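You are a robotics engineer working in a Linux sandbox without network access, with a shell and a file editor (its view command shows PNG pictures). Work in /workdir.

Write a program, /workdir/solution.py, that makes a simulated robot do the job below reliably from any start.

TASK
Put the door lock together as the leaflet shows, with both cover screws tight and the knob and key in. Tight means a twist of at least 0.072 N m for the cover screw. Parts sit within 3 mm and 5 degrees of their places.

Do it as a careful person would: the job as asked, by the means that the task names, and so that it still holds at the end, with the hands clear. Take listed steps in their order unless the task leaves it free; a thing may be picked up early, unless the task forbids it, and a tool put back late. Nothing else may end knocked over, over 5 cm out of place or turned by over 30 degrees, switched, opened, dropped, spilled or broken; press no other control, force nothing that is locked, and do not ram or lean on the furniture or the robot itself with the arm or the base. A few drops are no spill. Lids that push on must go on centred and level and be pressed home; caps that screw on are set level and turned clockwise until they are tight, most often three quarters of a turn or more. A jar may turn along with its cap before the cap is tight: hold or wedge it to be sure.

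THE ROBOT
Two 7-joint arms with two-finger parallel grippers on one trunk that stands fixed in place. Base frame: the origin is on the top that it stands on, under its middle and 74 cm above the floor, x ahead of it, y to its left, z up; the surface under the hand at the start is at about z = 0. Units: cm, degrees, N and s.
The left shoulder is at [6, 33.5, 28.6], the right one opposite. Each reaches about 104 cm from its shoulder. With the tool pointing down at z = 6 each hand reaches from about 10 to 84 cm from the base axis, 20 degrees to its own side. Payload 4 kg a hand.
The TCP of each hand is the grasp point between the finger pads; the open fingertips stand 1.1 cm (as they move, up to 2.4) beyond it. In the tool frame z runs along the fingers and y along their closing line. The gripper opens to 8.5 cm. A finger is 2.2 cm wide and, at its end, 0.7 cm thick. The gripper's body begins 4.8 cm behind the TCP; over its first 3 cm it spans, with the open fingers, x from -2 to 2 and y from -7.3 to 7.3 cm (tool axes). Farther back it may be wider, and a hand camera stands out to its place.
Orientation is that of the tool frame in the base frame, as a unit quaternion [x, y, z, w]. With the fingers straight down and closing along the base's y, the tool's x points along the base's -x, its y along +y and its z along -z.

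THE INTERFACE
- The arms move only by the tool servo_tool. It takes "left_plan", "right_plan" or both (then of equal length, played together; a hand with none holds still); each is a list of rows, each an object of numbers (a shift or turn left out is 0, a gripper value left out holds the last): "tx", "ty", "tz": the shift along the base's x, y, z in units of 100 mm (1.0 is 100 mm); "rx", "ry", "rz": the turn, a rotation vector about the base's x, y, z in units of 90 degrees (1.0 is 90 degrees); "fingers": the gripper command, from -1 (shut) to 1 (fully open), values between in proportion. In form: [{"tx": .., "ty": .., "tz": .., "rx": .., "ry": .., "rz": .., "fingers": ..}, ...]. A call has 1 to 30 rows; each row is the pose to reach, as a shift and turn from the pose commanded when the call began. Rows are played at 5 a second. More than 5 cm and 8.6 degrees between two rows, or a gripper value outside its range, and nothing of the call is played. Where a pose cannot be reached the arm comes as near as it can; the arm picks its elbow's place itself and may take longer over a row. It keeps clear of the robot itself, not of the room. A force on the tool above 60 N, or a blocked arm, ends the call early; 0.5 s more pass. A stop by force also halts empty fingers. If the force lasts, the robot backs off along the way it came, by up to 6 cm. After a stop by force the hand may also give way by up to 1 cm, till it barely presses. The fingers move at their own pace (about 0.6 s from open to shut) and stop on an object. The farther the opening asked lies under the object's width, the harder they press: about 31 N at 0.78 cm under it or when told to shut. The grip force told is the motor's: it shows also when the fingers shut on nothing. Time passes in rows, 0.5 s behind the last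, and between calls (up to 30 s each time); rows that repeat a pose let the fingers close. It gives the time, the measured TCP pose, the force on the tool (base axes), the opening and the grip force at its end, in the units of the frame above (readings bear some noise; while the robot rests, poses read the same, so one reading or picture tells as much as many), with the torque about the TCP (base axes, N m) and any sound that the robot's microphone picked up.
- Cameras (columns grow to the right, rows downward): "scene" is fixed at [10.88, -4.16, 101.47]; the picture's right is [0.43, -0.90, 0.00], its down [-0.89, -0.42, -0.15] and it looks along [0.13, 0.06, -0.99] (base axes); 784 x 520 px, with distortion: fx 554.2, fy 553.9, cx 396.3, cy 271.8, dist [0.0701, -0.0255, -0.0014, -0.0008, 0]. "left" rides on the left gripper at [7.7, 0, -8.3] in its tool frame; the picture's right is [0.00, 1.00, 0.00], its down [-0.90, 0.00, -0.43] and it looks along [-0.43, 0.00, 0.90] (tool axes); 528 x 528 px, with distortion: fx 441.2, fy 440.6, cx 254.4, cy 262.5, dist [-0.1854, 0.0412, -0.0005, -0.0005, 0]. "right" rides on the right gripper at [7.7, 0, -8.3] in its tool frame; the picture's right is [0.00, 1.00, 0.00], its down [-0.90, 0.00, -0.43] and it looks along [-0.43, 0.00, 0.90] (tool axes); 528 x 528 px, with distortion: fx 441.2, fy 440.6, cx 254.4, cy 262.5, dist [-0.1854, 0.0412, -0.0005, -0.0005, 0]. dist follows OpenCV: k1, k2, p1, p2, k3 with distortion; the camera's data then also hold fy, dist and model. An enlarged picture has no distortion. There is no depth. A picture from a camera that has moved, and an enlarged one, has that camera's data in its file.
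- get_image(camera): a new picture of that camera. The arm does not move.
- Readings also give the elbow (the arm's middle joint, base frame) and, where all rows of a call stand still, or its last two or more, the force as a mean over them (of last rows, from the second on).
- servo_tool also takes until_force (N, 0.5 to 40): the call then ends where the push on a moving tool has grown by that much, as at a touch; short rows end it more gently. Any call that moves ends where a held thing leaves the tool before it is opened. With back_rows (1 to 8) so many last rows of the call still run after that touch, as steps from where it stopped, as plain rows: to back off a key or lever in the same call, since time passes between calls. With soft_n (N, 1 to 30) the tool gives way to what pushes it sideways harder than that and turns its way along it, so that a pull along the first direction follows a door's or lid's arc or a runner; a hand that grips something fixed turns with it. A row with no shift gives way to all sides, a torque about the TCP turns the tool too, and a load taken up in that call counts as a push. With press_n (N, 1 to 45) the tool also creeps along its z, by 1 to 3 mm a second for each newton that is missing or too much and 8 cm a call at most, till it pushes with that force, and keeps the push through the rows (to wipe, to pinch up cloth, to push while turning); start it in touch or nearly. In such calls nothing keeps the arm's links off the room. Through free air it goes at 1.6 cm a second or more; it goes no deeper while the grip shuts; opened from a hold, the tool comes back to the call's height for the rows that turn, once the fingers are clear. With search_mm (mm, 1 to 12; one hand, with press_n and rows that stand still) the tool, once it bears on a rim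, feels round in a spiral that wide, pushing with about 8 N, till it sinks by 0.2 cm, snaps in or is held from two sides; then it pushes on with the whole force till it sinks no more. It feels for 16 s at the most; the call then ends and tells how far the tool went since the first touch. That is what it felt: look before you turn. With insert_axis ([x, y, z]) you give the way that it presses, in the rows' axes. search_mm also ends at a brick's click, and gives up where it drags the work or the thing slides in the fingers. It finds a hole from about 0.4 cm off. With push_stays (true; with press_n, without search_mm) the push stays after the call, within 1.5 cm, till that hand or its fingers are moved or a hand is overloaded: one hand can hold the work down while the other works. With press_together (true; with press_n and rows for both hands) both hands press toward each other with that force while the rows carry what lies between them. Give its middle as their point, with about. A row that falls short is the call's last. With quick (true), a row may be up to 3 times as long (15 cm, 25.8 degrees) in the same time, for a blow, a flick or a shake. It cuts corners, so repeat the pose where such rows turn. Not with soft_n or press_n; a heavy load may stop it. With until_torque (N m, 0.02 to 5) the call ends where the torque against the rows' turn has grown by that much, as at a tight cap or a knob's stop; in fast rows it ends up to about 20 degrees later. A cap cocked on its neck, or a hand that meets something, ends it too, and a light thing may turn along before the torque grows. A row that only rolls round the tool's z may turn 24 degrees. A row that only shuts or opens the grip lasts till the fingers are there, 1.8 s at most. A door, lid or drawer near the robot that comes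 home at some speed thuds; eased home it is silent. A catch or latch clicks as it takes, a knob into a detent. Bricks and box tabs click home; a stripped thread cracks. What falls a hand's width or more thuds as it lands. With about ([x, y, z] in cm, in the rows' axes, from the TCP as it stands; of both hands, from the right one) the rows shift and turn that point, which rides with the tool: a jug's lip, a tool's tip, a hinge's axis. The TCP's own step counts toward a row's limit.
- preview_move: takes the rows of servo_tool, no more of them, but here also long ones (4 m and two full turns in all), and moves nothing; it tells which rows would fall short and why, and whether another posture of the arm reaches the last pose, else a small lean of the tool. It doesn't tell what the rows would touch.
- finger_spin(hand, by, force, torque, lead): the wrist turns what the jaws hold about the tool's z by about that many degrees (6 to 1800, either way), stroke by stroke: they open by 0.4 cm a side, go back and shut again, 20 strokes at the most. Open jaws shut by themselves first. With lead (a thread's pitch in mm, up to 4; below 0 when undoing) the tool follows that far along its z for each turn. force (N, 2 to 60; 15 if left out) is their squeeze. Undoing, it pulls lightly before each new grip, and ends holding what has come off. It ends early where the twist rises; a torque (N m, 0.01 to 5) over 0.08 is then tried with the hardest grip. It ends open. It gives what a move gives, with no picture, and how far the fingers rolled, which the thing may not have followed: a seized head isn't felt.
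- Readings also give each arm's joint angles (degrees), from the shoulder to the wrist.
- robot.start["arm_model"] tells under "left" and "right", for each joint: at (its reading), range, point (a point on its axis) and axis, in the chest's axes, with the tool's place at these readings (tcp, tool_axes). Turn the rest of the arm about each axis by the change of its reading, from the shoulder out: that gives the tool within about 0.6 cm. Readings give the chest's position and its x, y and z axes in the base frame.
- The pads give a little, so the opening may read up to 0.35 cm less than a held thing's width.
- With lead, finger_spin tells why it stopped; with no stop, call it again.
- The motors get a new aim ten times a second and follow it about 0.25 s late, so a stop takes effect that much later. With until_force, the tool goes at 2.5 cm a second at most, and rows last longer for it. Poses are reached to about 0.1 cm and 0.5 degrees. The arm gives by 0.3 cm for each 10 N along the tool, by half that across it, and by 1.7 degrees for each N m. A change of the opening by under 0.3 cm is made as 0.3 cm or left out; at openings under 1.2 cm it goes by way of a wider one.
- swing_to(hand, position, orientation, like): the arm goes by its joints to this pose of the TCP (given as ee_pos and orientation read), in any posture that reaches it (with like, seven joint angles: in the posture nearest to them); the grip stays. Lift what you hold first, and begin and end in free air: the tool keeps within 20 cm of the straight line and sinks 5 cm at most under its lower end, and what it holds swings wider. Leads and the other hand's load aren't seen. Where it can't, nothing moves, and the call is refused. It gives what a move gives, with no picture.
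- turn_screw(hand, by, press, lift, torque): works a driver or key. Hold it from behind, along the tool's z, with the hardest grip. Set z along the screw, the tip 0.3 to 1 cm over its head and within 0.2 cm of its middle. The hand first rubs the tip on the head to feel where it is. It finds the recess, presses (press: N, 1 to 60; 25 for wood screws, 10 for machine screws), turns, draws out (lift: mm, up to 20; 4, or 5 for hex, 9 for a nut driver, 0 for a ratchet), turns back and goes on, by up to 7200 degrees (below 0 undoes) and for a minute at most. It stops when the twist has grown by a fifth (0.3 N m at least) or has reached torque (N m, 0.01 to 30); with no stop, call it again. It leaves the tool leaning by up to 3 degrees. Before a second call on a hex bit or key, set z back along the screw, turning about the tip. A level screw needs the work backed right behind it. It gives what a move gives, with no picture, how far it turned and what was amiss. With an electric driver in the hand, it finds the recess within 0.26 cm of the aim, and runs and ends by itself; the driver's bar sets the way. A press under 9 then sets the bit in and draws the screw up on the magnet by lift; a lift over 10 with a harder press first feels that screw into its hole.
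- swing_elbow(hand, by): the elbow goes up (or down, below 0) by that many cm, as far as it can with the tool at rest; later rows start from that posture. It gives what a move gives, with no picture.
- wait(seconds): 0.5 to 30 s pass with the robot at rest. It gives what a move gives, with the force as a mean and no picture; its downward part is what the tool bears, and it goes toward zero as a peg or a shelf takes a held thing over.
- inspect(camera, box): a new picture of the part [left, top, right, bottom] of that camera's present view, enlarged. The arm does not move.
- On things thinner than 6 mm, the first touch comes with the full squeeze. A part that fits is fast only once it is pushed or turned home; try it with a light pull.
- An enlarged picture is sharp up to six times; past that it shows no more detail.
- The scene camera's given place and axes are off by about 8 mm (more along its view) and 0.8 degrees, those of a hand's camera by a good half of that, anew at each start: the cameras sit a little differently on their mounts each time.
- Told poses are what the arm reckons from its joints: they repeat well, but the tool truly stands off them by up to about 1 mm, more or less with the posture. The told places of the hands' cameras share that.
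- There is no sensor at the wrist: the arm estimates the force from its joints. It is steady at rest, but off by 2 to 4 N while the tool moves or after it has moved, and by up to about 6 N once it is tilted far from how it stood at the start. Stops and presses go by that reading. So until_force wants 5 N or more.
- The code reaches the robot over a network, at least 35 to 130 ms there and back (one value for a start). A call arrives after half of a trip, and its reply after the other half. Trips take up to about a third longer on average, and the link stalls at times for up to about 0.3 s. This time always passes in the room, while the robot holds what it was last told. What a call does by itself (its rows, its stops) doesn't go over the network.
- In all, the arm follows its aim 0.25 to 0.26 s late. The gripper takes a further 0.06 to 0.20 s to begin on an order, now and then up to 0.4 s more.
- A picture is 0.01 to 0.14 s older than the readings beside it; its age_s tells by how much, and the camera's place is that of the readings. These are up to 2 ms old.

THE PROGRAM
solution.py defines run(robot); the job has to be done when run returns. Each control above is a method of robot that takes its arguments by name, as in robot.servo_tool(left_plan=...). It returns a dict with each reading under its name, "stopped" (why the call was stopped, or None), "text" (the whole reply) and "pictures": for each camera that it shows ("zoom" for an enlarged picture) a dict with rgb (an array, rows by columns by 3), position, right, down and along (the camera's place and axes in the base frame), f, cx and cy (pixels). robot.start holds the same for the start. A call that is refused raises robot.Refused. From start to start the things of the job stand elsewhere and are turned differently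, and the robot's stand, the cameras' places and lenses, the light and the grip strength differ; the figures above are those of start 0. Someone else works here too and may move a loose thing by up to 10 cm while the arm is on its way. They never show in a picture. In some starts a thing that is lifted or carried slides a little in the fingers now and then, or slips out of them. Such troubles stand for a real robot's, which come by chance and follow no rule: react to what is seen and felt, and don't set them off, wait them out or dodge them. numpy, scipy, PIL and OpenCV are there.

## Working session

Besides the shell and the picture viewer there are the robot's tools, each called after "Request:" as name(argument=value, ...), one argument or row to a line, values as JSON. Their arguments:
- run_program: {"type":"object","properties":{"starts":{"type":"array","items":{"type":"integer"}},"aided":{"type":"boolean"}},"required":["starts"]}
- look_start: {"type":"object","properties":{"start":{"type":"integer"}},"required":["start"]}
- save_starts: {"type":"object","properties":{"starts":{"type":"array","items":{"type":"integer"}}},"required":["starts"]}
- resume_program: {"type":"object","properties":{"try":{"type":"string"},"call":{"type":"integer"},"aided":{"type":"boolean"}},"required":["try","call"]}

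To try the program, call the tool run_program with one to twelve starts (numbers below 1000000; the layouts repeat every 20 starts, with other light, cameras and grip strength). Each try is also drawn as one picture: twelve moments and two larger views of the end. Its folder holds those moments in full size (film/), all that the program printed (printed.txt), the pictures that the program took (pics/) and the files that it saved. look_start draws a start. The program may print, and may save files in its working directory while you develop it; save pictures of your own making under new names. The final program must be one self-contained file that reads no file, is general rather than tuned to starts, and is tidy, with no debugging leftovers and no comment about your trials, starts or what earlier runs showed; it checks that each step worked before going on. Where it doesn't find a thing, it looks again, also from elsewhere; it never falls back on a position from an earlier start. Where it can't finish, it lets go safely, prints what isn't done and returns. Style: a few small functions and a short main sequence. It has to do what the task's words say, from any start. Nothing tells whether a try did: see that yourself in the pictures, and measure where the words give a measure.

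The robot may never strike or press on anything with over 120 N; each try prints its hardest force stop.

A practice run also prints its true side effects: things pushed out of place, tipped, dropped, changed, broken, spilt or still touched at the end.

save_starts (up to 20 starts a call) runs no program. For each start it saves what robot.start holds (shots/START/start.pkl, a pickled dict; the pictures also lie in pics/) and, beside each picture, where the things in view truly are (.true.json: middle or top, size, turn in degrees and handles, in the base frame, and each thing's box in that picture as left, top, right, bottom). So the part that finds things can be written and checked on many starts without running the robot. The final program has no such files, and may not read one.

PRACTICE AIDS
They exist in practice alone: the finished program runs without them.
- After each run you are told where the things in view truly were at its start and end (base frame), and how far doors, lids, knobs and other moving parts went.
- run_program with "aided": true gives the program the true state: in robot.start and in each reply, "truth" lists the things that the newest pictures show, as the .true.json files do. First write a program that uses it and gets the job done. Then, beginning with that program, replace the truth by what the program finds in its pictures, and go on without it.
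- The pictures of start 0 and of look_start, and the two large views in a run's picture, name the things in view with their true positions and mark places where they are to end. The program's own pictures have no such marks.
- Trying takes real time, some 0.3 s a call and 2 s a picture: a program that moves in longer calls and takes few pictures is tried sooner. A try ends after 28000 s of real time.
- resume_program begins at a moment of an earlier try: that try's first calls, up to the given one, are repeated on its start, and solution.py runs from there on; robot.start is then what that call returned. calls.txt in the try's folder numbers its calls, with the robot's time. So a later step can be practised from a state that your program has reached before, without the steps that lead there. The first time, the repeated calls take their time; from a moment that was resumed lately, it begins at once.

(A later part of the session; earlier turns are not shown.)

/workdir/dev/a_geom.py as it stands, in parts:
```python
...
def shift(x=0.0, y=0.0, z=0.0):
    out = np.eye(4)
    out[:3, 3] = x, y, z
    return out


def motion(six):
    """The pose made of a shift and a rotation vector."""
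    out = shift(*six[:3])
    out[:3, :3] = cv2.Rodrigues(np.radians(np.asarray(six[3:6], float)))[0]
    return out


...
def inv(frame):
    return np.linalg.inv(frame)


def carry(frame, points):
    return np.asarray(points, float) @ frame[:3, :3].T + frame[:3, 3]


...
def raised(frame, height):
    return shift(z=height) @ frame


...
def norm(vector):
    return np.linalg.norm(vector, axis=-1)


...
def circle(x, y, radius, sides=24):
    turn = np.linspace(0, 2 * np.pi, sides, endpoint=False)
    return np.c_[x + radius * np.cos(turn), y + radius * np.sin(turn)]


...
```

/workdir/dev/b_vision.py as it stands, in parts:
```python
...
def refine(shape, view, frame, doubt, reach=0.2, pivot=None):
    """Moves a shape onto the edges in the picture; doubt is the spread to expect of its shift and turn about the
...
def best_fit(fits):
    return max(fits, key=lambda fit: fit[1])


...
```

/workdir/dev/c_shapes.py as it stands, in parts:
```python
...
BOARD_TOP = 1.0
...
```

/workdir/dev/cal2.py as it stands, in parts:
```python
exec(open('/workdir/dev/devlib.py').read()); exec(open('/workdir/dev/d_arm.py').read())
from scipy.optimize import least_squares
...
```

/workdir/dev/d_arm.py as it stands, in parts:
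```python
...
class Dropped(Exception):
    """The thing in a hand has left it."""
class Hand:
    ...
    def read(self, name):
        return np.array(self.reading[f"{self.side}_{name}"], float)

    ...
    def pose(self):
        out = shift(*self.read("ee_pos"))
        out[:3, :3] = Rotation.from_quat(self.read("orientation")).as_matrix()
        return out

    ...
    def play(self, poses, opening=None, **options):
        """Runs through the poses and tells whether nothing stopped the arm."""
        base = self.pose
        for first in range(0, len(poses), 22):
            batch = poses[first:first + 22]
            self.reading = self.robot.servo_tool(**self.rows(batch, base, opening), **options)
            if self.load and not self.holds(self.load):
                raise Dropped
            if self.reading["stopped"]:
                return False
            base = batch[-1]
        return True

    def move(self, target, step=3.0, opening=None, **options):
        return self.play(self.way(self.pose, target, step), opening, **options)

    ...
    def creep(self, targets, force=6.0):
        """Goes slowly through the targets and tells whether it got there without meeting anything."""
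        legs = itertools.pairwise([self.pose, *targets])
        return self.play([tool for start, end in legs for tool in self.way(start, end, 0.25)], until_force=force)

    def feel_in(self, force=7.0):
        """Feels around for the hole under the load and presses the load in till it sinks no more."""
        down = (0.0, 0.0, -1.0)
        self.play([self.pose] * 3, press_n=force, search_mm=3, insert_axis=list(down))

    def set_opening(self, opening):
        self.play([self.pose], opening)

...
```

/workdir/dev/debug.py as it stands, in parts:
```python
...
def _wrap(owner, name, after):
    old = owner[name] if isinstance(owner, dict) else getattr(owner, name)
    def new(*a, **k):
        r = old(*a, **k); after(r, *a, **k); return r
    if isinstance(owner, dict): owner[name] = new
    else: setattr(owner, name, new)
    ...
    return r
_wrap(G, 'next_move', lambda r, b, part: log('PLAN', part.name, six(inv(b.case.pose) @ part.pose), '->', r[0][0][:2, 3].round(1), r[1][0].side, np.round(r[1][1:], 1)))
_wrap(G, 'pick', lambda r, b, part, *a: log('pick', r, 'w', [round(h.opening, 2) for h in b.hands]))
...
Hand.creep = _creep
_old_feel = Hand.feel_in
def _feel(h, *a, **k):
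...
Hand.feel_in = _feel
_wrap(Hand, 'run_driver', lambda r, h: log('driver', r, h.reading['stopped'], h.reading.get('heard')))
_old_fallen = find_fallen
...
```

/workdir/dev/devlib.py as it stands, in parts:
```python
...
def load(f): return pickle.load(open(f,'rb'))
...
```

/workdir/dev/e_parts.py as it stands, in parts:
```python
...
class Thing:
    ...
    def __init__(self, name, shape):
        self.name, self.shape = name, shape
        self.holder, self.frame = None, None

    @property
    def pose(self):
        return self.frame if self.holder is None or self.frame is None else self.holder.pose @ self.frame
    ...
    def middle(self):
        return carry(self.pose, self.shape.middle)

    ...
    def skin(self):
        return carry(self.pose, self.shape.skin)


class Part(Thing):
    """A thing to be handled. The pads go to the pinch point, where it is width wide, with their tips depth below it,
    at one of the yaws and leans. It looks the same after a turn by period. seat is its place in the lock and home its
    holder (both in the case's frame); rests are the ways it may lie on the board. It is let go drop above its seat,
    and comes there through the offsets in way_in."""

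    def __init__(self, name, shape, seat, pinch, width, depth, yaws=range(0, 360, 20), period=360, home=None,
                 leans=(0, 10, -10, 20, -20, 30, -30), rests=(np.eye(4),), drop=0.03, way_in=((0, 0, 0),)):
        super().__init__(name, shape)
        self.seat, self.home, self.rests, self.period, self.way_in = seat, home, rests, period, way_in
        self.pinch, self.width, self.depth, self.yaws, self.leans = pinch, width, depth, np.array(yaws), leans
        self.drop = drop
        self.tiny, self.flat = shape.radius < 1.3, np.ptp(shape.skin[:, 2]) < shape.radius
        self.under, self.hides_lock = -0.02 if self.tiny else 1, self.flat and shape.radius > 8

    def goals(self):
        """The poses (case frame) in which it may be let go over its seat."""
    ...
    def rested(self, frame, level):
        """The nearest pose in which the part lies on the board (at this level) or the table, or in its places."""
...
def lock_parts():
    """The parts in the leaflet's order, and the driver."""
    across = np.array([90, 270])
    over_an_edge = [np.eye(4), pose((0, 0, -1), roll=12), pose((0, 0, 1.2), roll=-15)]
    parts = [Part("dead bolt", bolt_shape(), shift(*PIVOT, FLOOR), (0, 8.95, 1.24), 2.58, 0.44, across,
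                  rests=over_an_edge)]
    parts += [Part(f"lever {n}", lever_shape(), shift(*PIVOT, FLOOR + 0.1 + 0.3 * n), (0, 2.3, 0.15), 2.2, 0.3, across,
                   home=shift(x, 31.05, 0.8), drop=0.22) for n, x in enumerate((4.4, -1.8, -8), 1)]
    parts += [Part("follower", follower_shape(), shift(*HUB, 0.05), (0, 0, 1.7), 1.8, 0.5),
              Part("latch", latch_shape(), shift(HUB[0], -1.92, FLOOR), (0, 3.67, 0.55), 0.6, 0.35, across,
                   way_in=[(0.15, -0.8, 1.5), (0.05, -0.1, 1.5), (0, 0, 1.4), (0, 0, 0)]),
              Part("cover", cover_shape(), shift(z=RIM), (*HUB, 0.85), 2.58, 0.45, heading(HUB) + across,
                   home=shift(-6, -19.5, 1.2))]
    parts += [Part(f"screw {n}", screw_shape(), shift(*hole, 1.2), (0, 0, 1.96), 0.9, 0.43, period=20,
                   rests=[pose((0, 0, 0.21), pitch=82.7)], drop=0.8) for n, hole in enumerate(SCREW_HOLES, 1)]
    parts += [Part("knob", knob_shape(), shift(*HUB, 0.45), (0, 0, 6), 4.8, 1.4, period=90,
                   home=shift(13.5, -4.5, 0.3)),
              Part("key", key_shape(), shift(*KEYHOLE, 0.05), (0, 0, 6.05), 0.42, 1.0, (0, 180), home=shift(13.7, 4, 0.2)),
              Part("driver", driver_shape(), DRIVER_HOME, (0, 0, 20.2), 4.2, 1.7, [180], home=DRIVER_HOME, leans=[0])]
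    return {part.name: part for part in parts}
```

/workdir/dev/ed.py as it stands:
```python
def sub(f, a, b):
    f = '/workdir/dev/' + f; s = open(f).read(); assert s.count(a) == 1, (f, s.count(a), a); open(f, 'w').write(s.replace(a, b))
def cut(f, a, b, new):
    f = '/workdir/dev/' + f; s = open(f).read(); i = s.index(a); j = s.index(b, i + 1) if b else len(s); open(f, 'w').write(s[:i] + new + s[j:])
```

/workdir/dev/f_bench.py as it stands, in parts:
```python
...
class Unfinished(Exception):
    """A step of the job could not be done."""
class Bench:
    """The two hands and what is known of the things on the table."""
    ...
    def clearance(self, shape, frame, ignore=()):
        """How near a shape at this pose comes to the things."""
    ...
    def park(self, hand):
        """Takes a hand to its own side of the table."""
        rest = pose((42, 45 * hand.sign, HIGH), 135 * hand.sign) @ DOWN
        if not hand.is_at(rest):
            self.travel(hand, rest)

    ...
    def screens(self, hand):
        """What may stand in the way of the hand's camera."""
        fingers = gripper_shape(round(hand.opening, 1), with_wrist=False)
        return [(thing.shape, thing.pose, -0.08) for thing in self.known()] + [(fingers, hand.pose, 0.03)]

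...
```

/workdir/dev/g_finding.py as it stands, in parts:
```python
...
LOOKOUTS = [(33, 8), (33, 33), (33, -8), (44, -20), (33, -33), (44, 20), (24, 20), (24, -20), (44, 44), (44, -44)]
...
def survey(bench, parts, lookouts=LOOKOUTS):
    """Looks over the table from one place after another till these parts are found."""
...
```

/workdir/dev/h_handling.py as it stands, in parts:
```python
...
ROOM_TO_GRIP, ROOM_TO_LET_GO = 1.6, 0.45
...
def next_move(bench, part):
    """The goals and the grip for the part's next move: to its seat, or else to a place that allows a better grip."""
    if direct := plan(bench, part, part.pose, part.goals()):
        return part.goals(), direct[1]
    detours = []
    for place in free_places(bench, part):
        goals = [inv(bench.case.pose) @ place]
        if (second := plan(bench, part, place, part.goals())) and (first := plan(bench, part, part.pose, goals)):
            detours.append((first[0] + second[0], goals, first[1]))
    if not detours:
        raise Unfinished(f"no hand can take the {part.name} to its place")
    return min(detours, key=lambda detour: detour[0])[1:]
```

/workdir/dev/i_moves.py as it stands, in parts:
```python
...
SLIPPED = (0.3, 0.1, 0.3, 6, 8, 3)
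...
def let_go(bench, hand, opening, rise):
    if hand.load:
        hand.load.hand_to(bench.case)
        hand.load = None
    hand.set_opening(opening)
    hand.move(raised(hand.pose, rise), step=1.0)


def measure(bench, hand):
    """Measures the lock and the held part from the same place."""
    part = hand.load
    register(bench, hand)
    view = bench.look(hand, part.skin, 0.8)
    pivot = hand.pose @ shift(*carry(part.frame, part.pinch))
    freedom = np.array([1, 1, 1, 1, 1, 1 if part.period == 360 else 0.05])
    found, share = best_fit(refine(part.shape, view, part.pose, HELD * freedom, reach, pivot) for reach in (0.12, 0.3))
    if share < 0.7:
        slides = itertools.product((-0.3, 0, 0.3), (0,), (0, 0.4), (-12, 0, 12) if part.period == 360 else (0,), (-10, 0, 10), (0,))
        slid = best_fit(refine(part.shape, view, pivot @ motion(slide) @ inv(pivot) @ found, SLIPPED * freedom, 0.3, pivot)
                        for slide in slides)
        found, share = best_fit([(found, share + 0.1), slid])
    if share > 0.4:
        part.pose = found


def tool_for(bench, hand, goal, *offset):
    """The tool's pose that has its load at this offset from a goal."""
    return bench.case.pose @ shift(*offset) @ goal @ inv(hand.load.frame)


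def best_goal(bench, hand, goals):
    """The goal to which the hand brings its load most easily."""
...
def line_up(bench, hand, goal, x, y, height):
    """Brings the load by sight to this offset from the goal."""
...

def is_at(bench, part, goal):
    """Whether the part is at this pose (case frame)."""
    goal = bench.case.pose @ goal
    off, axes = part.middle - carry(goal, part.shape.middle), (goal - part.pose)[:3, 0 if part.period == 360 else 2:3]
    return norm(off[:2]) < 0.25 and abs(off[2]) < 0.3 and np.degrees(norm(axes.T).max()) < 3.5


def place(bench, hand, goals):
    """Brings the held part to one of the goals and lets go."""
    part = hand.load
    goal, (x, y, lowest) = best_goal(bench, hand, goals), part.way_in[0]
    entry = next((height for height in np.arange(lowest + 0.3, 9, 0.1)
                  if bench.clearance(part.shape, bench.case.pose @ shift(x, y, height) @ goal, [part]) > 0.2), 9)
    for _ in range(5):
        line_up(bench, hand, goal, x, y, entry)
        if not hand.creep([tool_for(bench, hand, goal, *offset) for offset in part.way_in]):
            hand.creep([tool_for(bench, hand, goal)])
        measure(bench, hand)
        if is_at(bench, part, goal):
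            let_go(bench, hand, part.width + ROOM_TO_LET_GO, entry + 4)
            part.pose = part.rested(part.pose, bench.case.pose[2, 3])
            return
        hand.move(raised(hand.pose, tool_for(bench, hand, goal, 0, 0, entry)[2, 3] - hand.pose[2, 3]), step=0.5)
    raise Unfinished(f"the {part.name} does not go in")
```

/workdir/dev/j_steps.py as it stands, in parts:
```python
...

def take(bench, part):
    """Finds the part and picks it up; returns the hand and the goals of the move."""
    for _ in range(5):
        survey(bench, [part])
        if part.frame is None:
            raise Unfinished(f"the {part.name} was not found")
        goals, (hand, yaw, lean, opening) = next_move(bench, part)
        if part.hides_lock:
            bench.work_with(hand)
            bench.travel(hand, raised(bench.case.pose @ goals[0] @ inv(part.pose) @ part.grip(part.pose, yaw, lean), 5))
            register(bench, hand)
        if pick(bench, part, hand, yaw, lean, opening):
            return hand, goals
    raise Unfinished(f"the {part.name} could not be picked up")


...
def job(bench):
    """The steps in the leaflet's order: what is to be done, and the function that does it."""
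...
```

View /workdir/tmp/m.png

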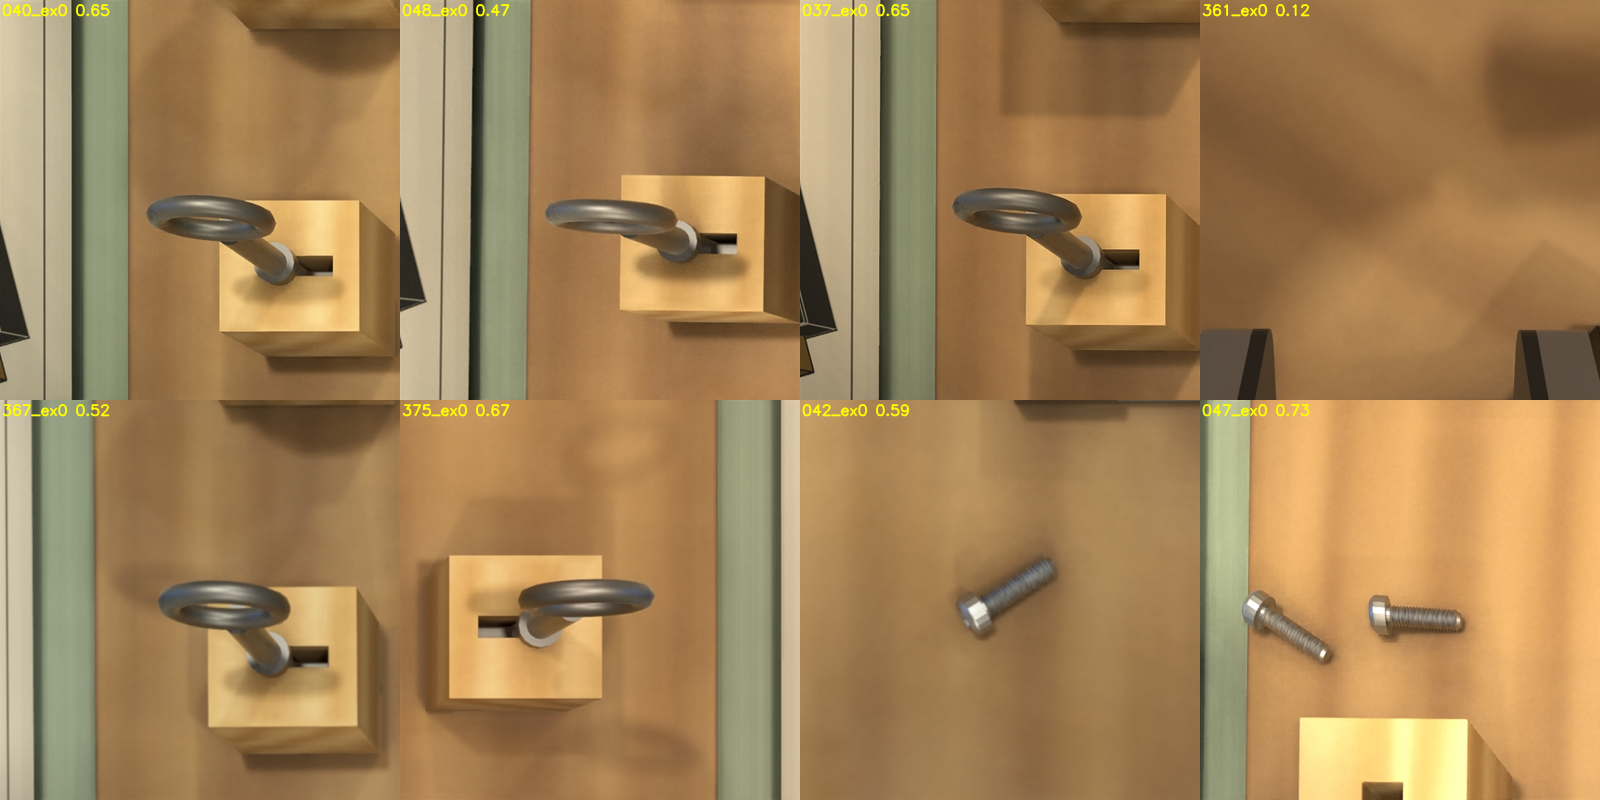

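```bash
cd /workdir; grep -c DROPPED runs/*/log.txt | grep -v ':0'; python3 - <<'EOF'
exec(open('/workdir/dev/ed.py').read())
cut('d_arm.py','    def feel_in(','    def set_opening','')
cut('debug.py','_old_feel = ','_wrap(Hand, \'run_driver\'','')
sub('e_parts.py','''        self.holder, self.frame = None, None

''','''        self.holder, self.frame = None, None
        self.fringe = -0.08

''')
sub('e_parts.py','''drop=0.03, way_in=((0, 0, 0),)):''','''drop=0.0, way_in=(),
                 play=(0.25, 0.3)):''')
sub('e_parts.py','''    and comes there through the offsets in way_in."""''','''    comes there through the offsets in way_in, and may be off by play (level, in height)."""''')
sub('e_parts.py','''        self.drop = drop
''','''        self.drop, self.play = drop, play
''')
sub('e_parts.py','''self.flat and shape.radius > 8
''','''self.flat and shape.radius > 8
        self.fringe = self.fringe if self.flat else 0.35
''')
sub('e_parts.py','(0, 0, 1.4), (0, 0, 0)])','(0, 0, 1.4)])')
sub('e_parts.py','drop=0.22)','drop=0.3)')
sub('e_parts.py','drop=0.8) for n, hole','drop=0.85, play=(0.45, 0.7))\n              for n, hole')
sub('f_bench.py','(thing.shape, thing.pose, -0.08)','(thing.shape, thing.pose, thing.fringe)')
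sub('i_moves.py','''        slides = itertools.product((-0.3, 0, 0.3), (0,), (0, 0.4), (-12, 0, 12) if part.period == 360 else (0,), (-10, 0, 10), (0,))
        slid = best_fit(refine(part.shape, view, pivot @ motion(slide) @ inv(pivot) @ found, SLIPPED * freedom, 0.3, pivot)
                        for slide in slides)
        found, share = best_fit([(found, share + 0.1), slid])
    if share > 0.4:
''','''        rolls = (-12, 0, 12) if part.period == 360 else [0]
        slides = itertools.product((-0.3, 0, 0.3), [0], (0, 0.4), rolls, (-10, 0, 10), [0])
        slid = best_fit(refine(part.shape, view, pivot @ motion(slide) @ inv(pivot) @ found, SLIPPED * freedom, 0.3,
                               pivot) for slide in slides)
        found, share = slid if slid[1] > share + 0.15 else (found, share)
    if share > 0.4:
''')
cut('i_moves.py','def is_at(',None,'''def is_at(bench, part, goal):
    """Whether the part is at this pose (case frame)."""
    goal = bench.case.pose @ goal
    off, axes = part.middle - carry(goal, part.shape.middle), (goal - part.pose)[:3, 0 if part.period == 360 else 2:3]
    return norm(off[:2]) < part.play[0] and abs(off[2]) < part.play[1] and np.degrees(norm(axes.T).max()) < 3.5


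def height_over(bench, hand, goal):
    return (hand.pose - tool_for(bench, hand, goal))[2, 3]


def lower(bench, hand, goal, radius):
    """Lowers the load to the goal. Where it meets something, it taps around at this radius for the way in."""
    hand.creep([tool_for(bench, hand, goal, *offset) for offset in [*hand.load.way_in, (0, 0, -0.1)]])
    centre = np.zeros(2)
    for tap in [centre, *circle(0, 0, radius, 7)[[0, 3, 6, 2, 5, 1, 4]]]:
        height, spot = height_over(bench, hand, goal), centre + tap
        if height < 0.05:
            break
        hand.creep([tool_for(bench, hand, goal, *spot, height + 0.15)], force=10)
        hand.creep([tool_for(bench, hand, goal, *spot, -0.15)])
        if height_over(bench, hand, goal) < height - 0.12:
            centre = spot


def place(bench, hand, goals):
    """Brings the held part to one of the goals and lets go."""
    part = hand.load
    goal, (x, y, lowest) = best_goal(bench, hand, goals), [*part.way_in, (0, 0, 0)][0]
    entry = next((height for height in np.arange(lowest + 0.3, 9, 0.1)
                  if bench.clearance(part.shape, bench.case.pose @ shift(x, y, height) @ goal, [part]) > 0.2), 9)
    for radius in (0.1, 0.16, 0.07, 0.13, 0.22):
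        line_up(bench, hand, goal, x, y, entry)
        lower(bench, hand, goal, radius)
        measure(bench, hand)
        if is_at(bench, part, goal) and height_over(bench, hand, goal) < (0.1 if part.hides_lock else 0.25):
            let_go(bench, hand, part.width + ROOM_TO_LET_GO, entry + 4)
            part.pose = part.rested(part.pose, bench.case.pose[2, 3])
            return
        hand.move(raised(hand.pose, entry - height_over(bench, hand, goal)), step=0.5)
    raise Unfinished(f"the {part.name} does not go in")
''')
cut('j_steps.py','def take(','        if part.hides_lock','''def take(bench, part):
    """Finds the part and picks it up; returns the hand and the goals of the move."""
    lookouts = LOOKOUTS
    for attempt in range(6):
        survey(bench, [part], lookouts)
        if part.frame is None:
            raise Unfinished(f"the {part.name} was not found")
        lookouts = [part.middle[:2] + 4 * circle(0, 0, 1, 6)[attempt], *LOOKOUTS[attempt:], *LOOKOUTS[:attempt]]
        if not (move := next_move(bench, part)):
            part.frame = None
            continue
        goals, (hand, yaw, lean, opening) = move
''')
sub('h_handling.py','''    if not detours:
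        raise Unfinished(f"no hand can take the {part.name} to its place")
    return min(detours, key=lambda detour: detour[0])[1:]
''','''    return min(detours, key=lambda detour: detour[0])[1:] if detours else None
''')
sub('debug.py',"'->', r[0][0][:2, 3].round(1), r[1][0].side, np.round(r[1][1:], 1)))","'->', *((r[0][0][:2, 3].round(1), r[1][0].side, np.round(r[1][1:], 1)) if r else ['NONE'])))")
open('/workdir/dev/z_main.py','w').write('''

def withdraw(bench):
    """Lays down what a hand still holds, and takes both hands away from the work."""
    for hand in bench.hands:
        with contextlib.suppress(Dropped):
            if hand.load:
                hand.creep([raised(hand.pose, bench.case.pose[2, 3] - hand.load.skin[:, 2].min() - BOARD_TOP)])
        if hand.load:
            let_go(bench, hand, hand.load.width + ROOM_TO_GRIP, 5)
    for hand in bench.hands:
        bench.park(hand)


def run(robot):
    bench = Bench(robot)
    steps = job(bench)
    try:
        while steps:
            steps[0][1]()
            del steps[0]
        print("The lock is put together.")
    except (Unfinished, Dropped, robot.Refused) as trouble:
        print(f"Stopped: {trouble}. Not done: {', '.join(name for name, _ in steps)}.")
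    withdraw(bench)
''')
sub('d_arm.py','                raise Dropped\n','                raise Dropped(f"the {self.load.name} has slipped out of the hand")\n')
EOF
grep -n 'drop' dev/j_steps.py; ./build.sh debug.py exp11.py
```

```text
runs/023_start6/log.txt:1
runs/024_start6/log.txt:1
92:    place(bench, hand, [inv(bench.case.pose) @ raised(stood, driver.drop)])
1504 ../solution.py
```

Request:
run_program(
  starts=[0,1,2,3,4,5,7,8],
  aided=true,
)

```text
start 0: the program ran to its end; ended at 758 s after 468 calls; force stops 0; side effects: none; picture: runs/030_start0/film.png
truly, at the start (base frame, cm): dead bolt middle [18.0, 10.4, 1.5], turned 49.0 degrees; lock lever middle [26.0, 26.2, 2.0], turned -90.0 degrees; lock lever middle [32.2, 26.2, 2.0], turned -90.0 degrees; lock lever middle [38.4, 26.2, 2.0], turned -90.0 degrees; latch follower middle [42.3, 14.5, 2.2], turned -79.0 degrees; spring latch middle [47.5, 13.5, 1.9], turned -90.0 degrees; lock cover middle [28.0, -26.0, 2.9], turned -90.0 degrees; door knob middle [47.5, -11.0, 5.1], turned -90.0 degrees; door key middle [47.7, -2.5, 4.8], turned -90.0 degrees; cover screw middle [41.4, -15.6, 1.3], turned 35.0 degrees; cover screw middle [45.8, -21.2, 1.3], turned 51.0 degrees; electric cross screwdriver middle [46.9, -31.5, 16.9], turned -90.0 degrees; way bar (green end pushed in: it drives in; red: o middle [46.4, -31.5, 11.8], slid to 0.5 (shut -0.5, open 0.5); electric cross screwdriver shaft middle [47.0, -31.5, 6.5], turned to -0.0 degrees (shut 0.0, open 360.0); tool block middle [47.0, -31.5, 4.5], turned -90.0 degrees; lock leaflet middle [63.7, -6.5, 13.3], turned -90.0 degrees
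truly, at the end (base frame, cm): dead bolt middle [31.7, -2.4, 2.3], turned -91.0 degrees; lock lever middle [31.6, -4.7, 2.6], turned -91.0 degrees; latch follower middle [36.4, -9.2, 2.3], turned -90.0 degrees; spring latch middle [36.5, -4.2, 2.3], turned -91.0 degrees; lock cover middle [34.0, -6.4, 4.0], turned -91.0 degrees; door knob middle [36.3, -9.1, 5.2], turned 90.0 degrees; door key middle [34.2, -4.7, 4.7], turned -91.0 degrees; cover screw middle [34.1, -2.0, 2.8], turned 11.0 degrees; cover screw middle [30.9, -12.2, 2.8], turned -20.0 degrees; electric cross screwdriver middle [46.6, -31.7, 16.9], turned -90.0 degrees; way bar (green end pushed in: it drives in; red: o middle [46.2, -31.6, 11.8], slid to 0.5 (shut -0.5, open 0.5); electric cross screwdriver shaft middle [46.8, -31.5, 6.5], turned to -4620.1 degrees (shut 0.0, open 360.0); tool block middle [46.9, -31.4, 4.5], turned -90.0 degrees; cross screwdriver middle [34.0, -41.5, 2.5], turned 0.0 degrees; washing tub middle [48.5, -62.5, 5.0], turned -90.0 degrees; orange gym shorts middle [49.5, -64.1, 4.1], its own corners (two of the hem, then the upper outer ends) [[53.2, -66.3, 0.6], [52.4, -58.1, 0.6], [52.0, -56.6, 3.2], [60.6, -65.2, 1.9]], the middle of its top edge [50.9, -57.1, 7.6], 17% lying open
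truly, parts that move: way bar (green end pushed in: it drives in; red: o slides from -5 (shut) to 5 (open) mm: 5 at the start, 5 to 5 on the way, 5 at the end; electric cross screwdriver shaft turns from 0 (shut) to 360 (open) degrees: -0 at the start, -4620.1 to -0 on the way, -4620.1 at the end
all done

start 1: the program ran to its end; ended at 731 s after 442 calls; force stops 0; side effects: none; picture: runs/030_start1/film.png
truly, at the start (base frame, cm): dead bolt middle [10.8, 6.6, 1.3], turned -140.0 degrees; lock lever middle [21.0, 26.2, 2.0], turned -90.0 degrees; lock lever middle [27.2, 26.2, 2.0], turned -90.0 degrees; lock lever middle [33.4, 26.2, 2.0], turned -90.0 degrees; latch follower middle [39.1, 15.2, 2.2], turned -91.0 degrees; spring latch middle [42.4, 26.9, 1.9], turned 130.0 degrees; lock cover middle [23.0, -26.0, 2.9], turned -90.0 degrees; door knob middle [42.5, -11.0, 5.1], turned -90.0 degrees; door key middle [42.7, -2.5, 4.8], turned -90.0 degrees; cover screw middle [44.0, -20.7, 1.3], turned -30.0 degrees; cover screw middle [34.6, 5.0, 1.3], turned -85.0 degrees; electric cross screwdriver middle [41.9, -31.5, 16.9], turned -90.0 degrees; way bar (green end pushed in: it drives in; red: o middle [41.4, -31.5, 11.8], slid to 0.5 (shut -0.5, open 0.5); lock leaflet middle [58.7, -6.5, 13.3], turned -90.0 degrees; electric cross screwdriver shaft middle [42.0, -31.5, 6.5], turned to -0.0 degrees (shut 0.0, open 360.0); tool block middle [42.0, -31.5, 4.5], turned -90.0 degrees
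truly, at the end (base frame, cm): dead bolt middle [26.7, -2.3, 2.3], turned -91.0 degrees; lock lever middle [26.6, -4.8, 2.6], turned -91.0 degrees; latch follower middle [31.3, -9.3, 2.3], turned -91.0 degrees; spring latch middle [31.5, -4.2, 2.3], turned -91.0 degrees; lock cover middle [29.0, -6.4, 4.0], turned -91.0 degrees; door knob middle [31.3, -9.2, 5.2], turned 89.0 degrees; door key middle [29.3, -4.6, 4.7], turned -90.0 degrees; cover screw middle [29.1, -2.0, 2.8], turned -4.0 degrees; electric cross screwdriver middle [41.7, -31.4, 16.9], turned -91.0 degrees; way bar (green end pushed in: it drives in; red: o middle [41.3, -31.4, 11.8], slid to 0.5 (shut -0.5, open 0.5); tool block middle [41.9, -31.4, 4.5], turned -90.0 degrees; cross screwdriver middle [29.0, -41.5, 2.5], turned 0.0 degrees; washing tub middle [43.5, -62.5, 5.0], turned -90.0 degrees; orange gym shorts middle [44.5, -64.1, 4.1], its own corners (two of the hem, then the upper outer ends) [[48.2, -66.3, 0.6], [47.4, -58.1, 0.6], [47.0, -56.6, 3.2], [55.6, -65.2, 1.9]], the middle of its top edge [45.9, -57.1, 7.6], 17% lying open
truly, parts that move: way bar (green end pushed in: it drives in; red: o slides from -5 (shut) to 5 (open) mm: 5 at the start, 5 to 5 on the way, 5 at the end; electric cross screwdriver shaft turns from 0 (shut) to 360 (open) degrees: -0 at the start, -4661.7 to 0.3 on the way, -4661.7 at the end
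all done

start 2: the program ran to its end; ended at 483 s after 322 calls; force stops 0; side effects: none; picture: runs/030_start2/film.png
truly, at the start (base frame, cm): dead bolt middle [25.6, 14.7, 1.9], turned -130.0 degrees; lock lever middle [26.0, 31.2, 2.0], turned -90.0 degrees; lock lever middle [32.2, 31.2, 2.0], turned -90.0 degrees; lock lever middle [38.4, 31.2, 2.0], turned -90.0 degrees; latch follower middle [47.8, 29.4, 2.2], turned -110.0 degrees; spring latch middle [47.5, 18.5, 1.9], turned -90.0 degrees; lock cover middle [28.0, -21.0, 2.9], turned -90.0 degrees; door knob middle [36.8, 14.1, 4.8], turned 166.0 degrees; door key middle [47.7, 2.5, 4.8], turned -90.0 degrees; cover screw middle [51.2, -11.6, 1.3], turned 86.0 degrees; cover screw middle [47.9, -11.9, 1.3], turned -117.0 degrees; electric cross screwdriver middle [46.9, -26.5, 16.9], turned -90.0 degrees; way bar (green end pushed in: it drives in; red: o middle [46.4, -26.5, 11.8], slid to 0.5 (shut -0.5, open 0.5); lock case middle [34.0, -1.5, 2.5], turned -90.0 degrees; lock work board middle [36.5, -1.5, 2.3], turned -90.0 degrees; electric cross screwdriver shaft middle [47.0, -26.5, 6.5], turned to 0.0 degrees (shut 0.0, open 360.0)
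truly, at the end (base frame, cm): dead bolt middle [31.6, 2.7, 2.3], turned -90.0 degrees; lock lever middle [31.6, 0.2, 2.0], turned -91.0 degrees; latch follower middle [36.3, -4.2, 2.3], turned -90.0 degrees; spring latch middle [36.4, 0.9, 2.3], turned -90.0 degrees; lock cover middle [33.9, -1.5, 4.0], turned -91.0 degrees; door knob middle [36.8, 14.1, 4.8], turned 166.0 degrees; door key middle [47.7, 2.5, 4.8], turned -90.0 degrees; cover screw middle [51.2, -11.6, 1.3], turned 86.0 degrees; cover screw middle [47.9, -11.9, 1.3], turned -117.0 degrees; electric cross screwdriver middle [46.9, -26.4, 16.9], turned -90.0 degrees; way bar (green end pushed in: it drives in; red: o middle [46.4, -26.4, 11.8], slid to 0.5 (shut -0.5, open 0.5); tool block middle [47.0, -26.5, 4.5], turned -90.0 degrees; lock leaflet middle [63.7, -1.5, 13.3], turned -90.0 degrees; lock work board middle [36.5, -1.5, 2.3], turned -90.0 degrees; lock case middle [33.9, -1.4, 2.5], turned -90.0 degrees; cross screwdriver middle [34.0, -36.5, 2.5], turned 0.0 degrees
truly, parts that move: way bar (green end pushed in: it drives in; red: o slides from -5 (shut) to 5 (open) mm: 5 at the start, 5 to 5 on the way, 5 at the end; electric cross screwdriver shaft turns from 0 (shut) to 360 (open) degrees: 0 at the start, 0 to 0.2 on the way, 0.2 at the end
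unfinished screw1 Unfinished('the screw 1 could not be picked up')

start 3: the program ran to its end; ended at 730 s after 429 calls; force stops 0; side effects: none; picture: runs/030_start3/film.png
truly, at the start (base frame, cm): dead bolt middle [16.0, -9.1, 0.9], turned -104.0 degrees; lock lever middle [26.0, 26.2, 2.0], turned -90.0 degrees; lock lever middle [32.2, 26.2, 2.0], turned -90.0 degrees; lock lever middle [38.4, 26.2, 2.0], turned -90.0 degrees; latch follower middle [36.7, 16.6, 2.2], turned -86.0 degrees; spring latch middle [45.1, 15.0, 1.9], turned -64.0 degrees; lock cover middle [28.0, -26.0, 2.9], turned -90.0 degrees; door knob middle [44.8, -14.9, 4.8], turned -108.0 degrees; door key middle [47.7, -2.5, 4.8], turned -90.0 degrees; cover screw middle [42.5, -20.5, 1.3], turned 40.0 degrees; cover screw middle [50.4, -18.1, 1.3], turned 30.0 degrees; electric cross screwdriver middle [46.9, -31.5, 16.9], turned -90.0 degrees; way bar (green end pushed in: it drives in; red: o middle [46.4, -31.5, 11.8], slid to 0.5 (shut -0.5, open 0.5); tool block middle [47.0, -31.5, 4.5], turned -90.0 degrees; cross screwdriver middle [34.0, -41.5, 2.5], turned 0.0 degrees; lock case middle [34.0, -6.5, 2.5], turned -90.0 degrees
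truly, at the end (base frame, cm): dead bolt middle [31.7, -2.4, 2.3], turned -91.0 degrees; lock lever middle [31.6, -4.8, 2.6], turned -91.0 degrees; spring latch middle [36.5, -4.3, 2.3], turned -91.0 degrees; lock cover middle [34.0, -6.5, 4.0], turned -91.0 degrees; door knob middle [36.4, -9.2, 5.2], turned 91.0 degrees; door key middle [34.3, -4.7, 4.7], turned -89.0 degrees; cover screw middle [30.9, -12.2, 2.8], turned -35.0 degrees; cover screw middle [34.1, -2.0, 2.8], turned 5.0 degrees; electric cross screwdriver middle [46.6, -31.6, 16.9], turned -90.0 degrees; way bar (green end pushed in: it drives in; red: o middle [46.2, -31.5, 11.8], slid to 0.5 (shut -0.5, open 0.5); tool block middle [46.9, -31.5, 4.5], turned -90.0 degrees; cross screwdriver middle [34.0, -41.5, 2.5], turned 0.0 degrees; washing tub middle [48.5, -62.5, 5.0], turned -90.0 degrees; orange gym shorts middle [49.5, -64.1, 4.1], its own corners (two of the hem, then the upper outer ends) [[53.2, -66.3, 0.6], [52.4, -58.1, 0.6], [52.0, -56.6, 3.2], [60.6, -65.2, 1.9]], the middle of its top edge [50.9, -57.1, 7.6], 17% lying open
truly, parts that move: way bar (green end pushed in: it drives in; red: o slides from -5 (shut) to 5 (open) mm: 5 at the start, 5 to 5 on the way, 5 at the end; electric cross screwdriver shaft turns from 0 (shut) to 360 (open) degrees: -0 at the start, -4651.3 to 0.1 on the way, -4651.3 at the end
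all done

start 4: the program ran to its end; ended at 293 s after 87 calls; force stops 0; side effects: none; picture: runs/030_start4/film.png
truly, at the start (base frame, cm): dead bolt middle [13.7, -3.7, 1.6], turned 35.0 degrees; lock lever middle [21.0, 21.2, 2.0], turned -90.0 degrees; lock lever middle [27.2, 21.2, 2.0], turned -90.0 degrees; lock lever middle [33.4, 21.2, 2.0], turned -90.0 degrees; latch follower middle [35.6, 26.6, 2.2], turned -135.0 degrees; spring latch middle [41.0, 13.0, 1.9], turned -99.0 degrees; lock cover middle [23.0, -31.0, 2.9], turned -90.0 degrees; door knob middle [42.5, -16.0, 5.1], turned -90.0 degrees; door key middle [42.7, -7.5, 4.8], turned -90.0 degrees; cover screw middle [35.7, -37.8, 1.3], turned 44.0 degrees; cover screw middle [45.4, -20.7, 1.3], turned -50.0 degrees; electric cross screwdriver middle [41.9, -36.5, 16.9], turned -90.0 degrees; way bar (green end pushed in: it drives in; red: o middle [41.4, -36.5, 11.8], slid to 0.5 (shut -0.5, open 0.5); tool block middle [42.0, -36.5, 4.5], turned -90.0 degrees; lock leaflet middle [58.7, -11.5, 13.3], turned -90.0 degrees; lock work board middle [31.5, -11.5, 2.3], turned -90.0 degrees
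truly, at the end (base frame, cm): dead bolt middle [9.1, -7.0, 0.9], turned 35.0 degrees; lock lever middle [21.0, 21.2, 2.0], turned -90.0 degrees; lock lever middle [27.2, 21.2, 2.0], turned -90.0 degrees; lock lever middle [33.4, 21.2, 2.0], turned -90.0 degrees; latch follower middle [35.6, 26.6, 2.2], turned -135.0 degrees; spring latch middle [41.0, 13.0, 1.9], turned -99.0 degrees; lock cover middle [23.0, -31.0, 2.9], turned -90.0 degrees; door knob middle [42.5, -16.0, 5.1], turned -90.0 degrees; door key middle [42.7, -7.5, 4.8], turned -90.0 degrees; cover screw middle [35.7, -37.8, 1.3], turned 44.0 degrees; cover screw middle [45.4, -20.7, 1.3], turned -50.0 degrees; lock case middle [29.0, -11.5, 2.5], turned -90.0 degrees; lock work board middle [31.5, -11.5, 2.3], turned -90.0 degrees; electric cross screwdriver middle [41.9, -36.5, 16.9], turned -90.0 degrees
truly, parts that move: way bar (green end pushed in: it drives in; red: o slides from -5 (shut) to 5 (open) mm: 5 at the start, 5 to 5 on the way, 5 at the end; electric cross screwdriver shaft turns from 0 (shut) to 360 (open) degrees: -0 at the start, -0 to -0 on the way, 0 at the end
unfinished deadbolt Unfinished('the dead bolt could not be picked up')

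start 5: the program ran to its end; ended at 553 s after 322 calls; force stops 0; side effects: none; picture: runs/030_start5/film.png
truly, at the start (base frame, cm): dead bolt middle [14.1, -8.7, 0.9], turned -175.0 degrees; lock lever middle [26.0, 26.2, 2.0], turned -90.0 degrees; lock lever middle [32.2, 26.2, 2.0], turned -90.0 degrees; lock lever middle [38.4, 26.2, 2.0], turned -90.0 degrees; latch follower middle [51.4, 12.1, 2.2], turned -148.0 degrees; spring latch middle [46.1, 12.6, 1.9], turned 95.0 degrees; lock cover middle [28.0, -26.0, 2.9], turned -90.0 degrees; door knob middle [49.0, -18.8, 4.8], turned 97.0 degrees; door key middle [47.7, -2.5, 4.8], turned -90.0 degrees; cover screw middle [48.7, -23.2, 1.3], turned -14.0 degrees; cover screw middle [38.9, -29.3, 1.3], turned -79.0 degrees; electric cross screwdriver middle [46.9, -31.5, 16.9], turned -90.0 degrees; way bar (green end pushed in: it drives in; red: o middle [46.4, -31.5, 11.8], slid to 0.5 (shut -0.5, open 0.5); electric cross screwdriver shaft middle [47.0, -31.5, 6.5], turned to -0.0 degrees (shut 0.0, open 360.0); tool block middle [47.0, -31.5, 4.5], turned -90.0 degrees; cross screwdriver middle [34.0, -41.5, 2.5], turned 0.0 degrees
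truly, at the end (base frame, cm): dead bolt middle [31.6, -2.3, 2.3], turned -90.0 degrees; lock lever middle [31.6, -4.9, 2.6], turned -90.0 degrees; lock lever middle [31.5, -4.9, 2.3], turned -90.0 degrees; lock lever middle [31.6, -4.8, 2.0], turned -90.0 degrees; latch follower middle [36.3, -9.2, 2.3], turned -91.0 degrees; spring latch middle [36.3, -4.2, 2.3], turned -91.0 degrees; lock cover middle [33.9, -6.4, 4.0], turned -91.0 degrees; door knob middle [49.0, -18.8, 4.8], turned 97.0 degrees; door key middle [47.7, -2.5, 4.8], turned -90.0 degrees; cover screw middle [48.7, -23.2, 1.3], turned -14.0 degrees; cover screw middle [34.0, -2.0, 3.3], turned 137.0 degrees; electric cross screwdriver middle [46.9, -31.5, 16.9], turned -90.0 degrees; way bar (green end pushed in: it drives in; red: o middle [46.4, -31.5, 11.8], slid to 0.5 (shut -0.5, open 0.5); tool block middle [47.0, -31.5, 4.5], turned -90.0 degrees; cross screwdriver middle [34.0, -41.5, 2.5], turned 0.0 degrees; lock leaflet middle [64.0, -4.7, 13.3], turned -90.0 degrees
truly, parts that move: way bar (green end pushed in: it drives in; red: o slides from -5 (shut) to 5 (open) mm: 5 at the start, 5 to 5 on the way, 5 at the end; electric cross screwdriver shaft turns from 0 (shut) to 360 (open) degrees: -0 at the start, -0.2 to -0 on the way, -0.2 at the end
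unfinished screw2 Unfinished('the screw 2 could not be picked up')

start 7: the program ran to its end; ended at 567 s after 325 calls; force stops 0; side effects: none; picture: runs/030_start7/film.png
truly, at the start (base frame, cm): dead bolt middle [20.2, 3.9, 1.9], turned 101.0 degrees; lock lever middle [26.0, 26.2, 2.0], turned -90.0 degrees; lock lever middle [32.2, 26.2, 2.0], turned -90.0 degrees; lock lever middle [38.4, 26.2, 2.0], turned -90.0 degrees; latch follower middle [42.7, 20.4, 2.2], turned -46.0 degrees; spring latch middle [42.7, 11.5, 1.9], turned -142.0 degrees; lock cover middle [28.0, -26.0, 2.9], turned -90.0 degrees; door knob middle [46.9, -21.2, 4.8], turned -66.0 degrees; door key middle [47.7, -2.5, 4.8], turned -90.0 degrees; cover screw middle [46.4, 1.8, 1.3], turned -3.0 degrees; cover screw middle [49.5, -6.6, 1.3], turned -69.0 degrees; electric cross screwdriver middle [46.9, -31.5, 16.9], turned -90.0 degrees; way bar (green end pushed in: it drives in; red: o middle [46.4, -31.5, 11.8], slid to 0.5 (shut -0.5, open 0.5); electric cross screwdriver shaft middle [47.0, -31.5, 6.5], turned to -0.0 degrees (shut 0.0, open 360.0); tool block middle [47.0, -31.5, 4.5], turned -90.0 degrees; lock leaflet middle [63.7, -6.5, 13.3], turned -90.0 degrees
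truly, at the end (base frame, cm): dead bolt middle [31.6, -2.4, 2.3], turned -90.0 degrees; lock lever middle [31.6, -4.9, 2.6], turned -90.0 degrees; lock lever middle [31.6, -4.8, 2.3], turned -90.0 degrees; lock lever middle [31.7, -4.9, 2.0], turned -90.0 degrees; latch follower middle [36.4, -9.3, 2.3], turned -90.0 degrees; spring latch middle [42.7, 11.5, 1.9], turned -142.0 degrees; lock cover middle [28.0, -26.0, 2.9], turned -90.0 degrees; door knob middle [46.9, -21.2, 4.8], turned -66.0 degrees; door key middle [47.7, -2.5, 4.8], turned -90.0 degrees; cover screw middle [46.4, 1.8, 1.3], turned -3.0 degrees; cover screw middle [49.5, -6.6, 1.3], turned -69.0 degrees; lock work board middle [36.5, -6.5, 2.3], turned -90.0 degrees; lock case middle [34.0, -6.5, 2.5], turned -90.0 degrees; electric cross screwdriver middle [46.9, -31.5, 16.9], turned -90.0 degrees; way bar (green end pushed in: it drives in; red: o middle [46.4, -31.5, 11.8], slid to 0.5 (shut -0.5, open 0.5); lock leaflet middle [63.7, -6.5, 13.3], turned -90.0 degrees
truly, parts that move: way bar (green end pushed in: it drives in; red: o slides from -5 (shut) to 5 (open) mm: 5 at the start, 5 to 5 on the way, 5 at the end; electric cross screwdriver shaft turns from 0 (shut) to 360 (open) degrees: -0 at the start, -0 to -0 on the way, -0 at the end
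unfinished latch Unfinished('the latch could not be picked up')

start 8: the program ran to its end; ended at 660 s after 437 calls; force stops 0; side effects: none; picture: runs/030_start8/film.png
truly, at the start (base frame, cm): dead bolt middle [10.4, 0.8, 0.9], turned 125.0 degrees; lock lever middle [21.0, 26.2, 2.0], turned -90.0 degrees; lock lever middle [27.2, 26.2, 2.0], turned -90.0 degrees; lock lever middle [33.4, 26.2, 2.0], turned -90.0 degrees; latch follower middle [30.3, 14.3, 2.2], turned -153.0 degrees; spring latch middle [42.9, 24.4, 1.9], turned -70.0 degrees; lock cover middle [23.0, -26.0, 2.9], turned -90.0 degrees; door knob middle [41.6, 7.0, 4.8], turned -87.0 degrees; door key middle [42.7, -2.5, 4.8], turned -90.0 degrees; cover screw middle [38.2, -16.0, 1.3], turned 28.0 degrees; cover screw middle [32.1, -30.0, 1.3], turned -44.0 degrees; electric cross screwdriver middle [41.9, -31.5, 16.9], turned -90.0 degrees; way bar (green end pushed in: it drives in; red: o middle [41.4, -31.5, 11.8], slid to 0.5 (shut -0.5, open 0.5); electric cross screwdriver shaft middle [42.0, -31.5, 6.5], turned to -0.0 degrees (shut 0.0, open 360.0); tool block middle [42.0, -31.5, 4.5], turned -90.0 degrees; lock leaflet middle [58.7, -6.5, 13.3], turned -90.0 degrees
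truly, at the end (base frame, cm): dead bolt middle [26.5, -2.1, 3.1], turned -90.0 degrees; latch follower middle [31.3, -8.9, 2.6], turned -90.0 degrees; spring latch middle [31.3, -3.9, 3.0], turned -90.0 degrees; lock cover middle [29.0, -6.4, 4.5], turned -90.0 degrees; door knob middle [41.6, 7.0, 4.8], turned -87.0 degrees; door key middle [42.7, -2.5, 4.8], turned -90.0 degrees; cover screw middle [28.9, -1.8, 4.2], turned 94.0 degrees; cover screw middle [32.1, -30.0, 1.3], turned -44.0 degrees; electric cross screwdriver middle [41.9, -31.4, 16.9], turned -90.0 degrees; way bar (green end pushed in: it drives in; red: o middle [41.4, -31.4, 11.8], slid to 0.5 (shut -0.5, open 0.5); electric cross screwdriver shaft middle [42.0, -31.5, 6.5], turned to -0.0 degrees (shut 0.0, open 360.0); tool block middle [42.0, -31.5, 4.5], turned -90.0 degrees; cross screwdriver middle [29.0, -41.5, 2.5], turned 0.0 degrees; washing tub middle [43.5, -62.5, 5.0], turned -90.0 degrees; orange gym shorts middle [44.5, -64.1, 4.1], its own corners (two of the hem, then the upper outer ends) [[48.2, -66.3, 0.6], [47.4, -58.1, 0.6], [47.0, -56.6, 3.2], [55.6, -65.2, 1.9]], the middle of its top edge [45.9, -57.1, 7.6], 17% lying open; lock case middle [28.9, -6.2, 3.0], turned -90.0 degrees
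truly, parts that move: way bar (green end pushed in: it drives in; red: o slides from -5 (shut) to 5 (open) mm: 5 at the start, 5 to 5 on the way, 5 at the end; electric cross screwdriver shaft turns from 0 (shut) to 360 (open) degrees: -0 at the start, -0 to -0 on the way, -0 at the end
unfinished screw1 Unfinished('the screw 1 was not found')
```

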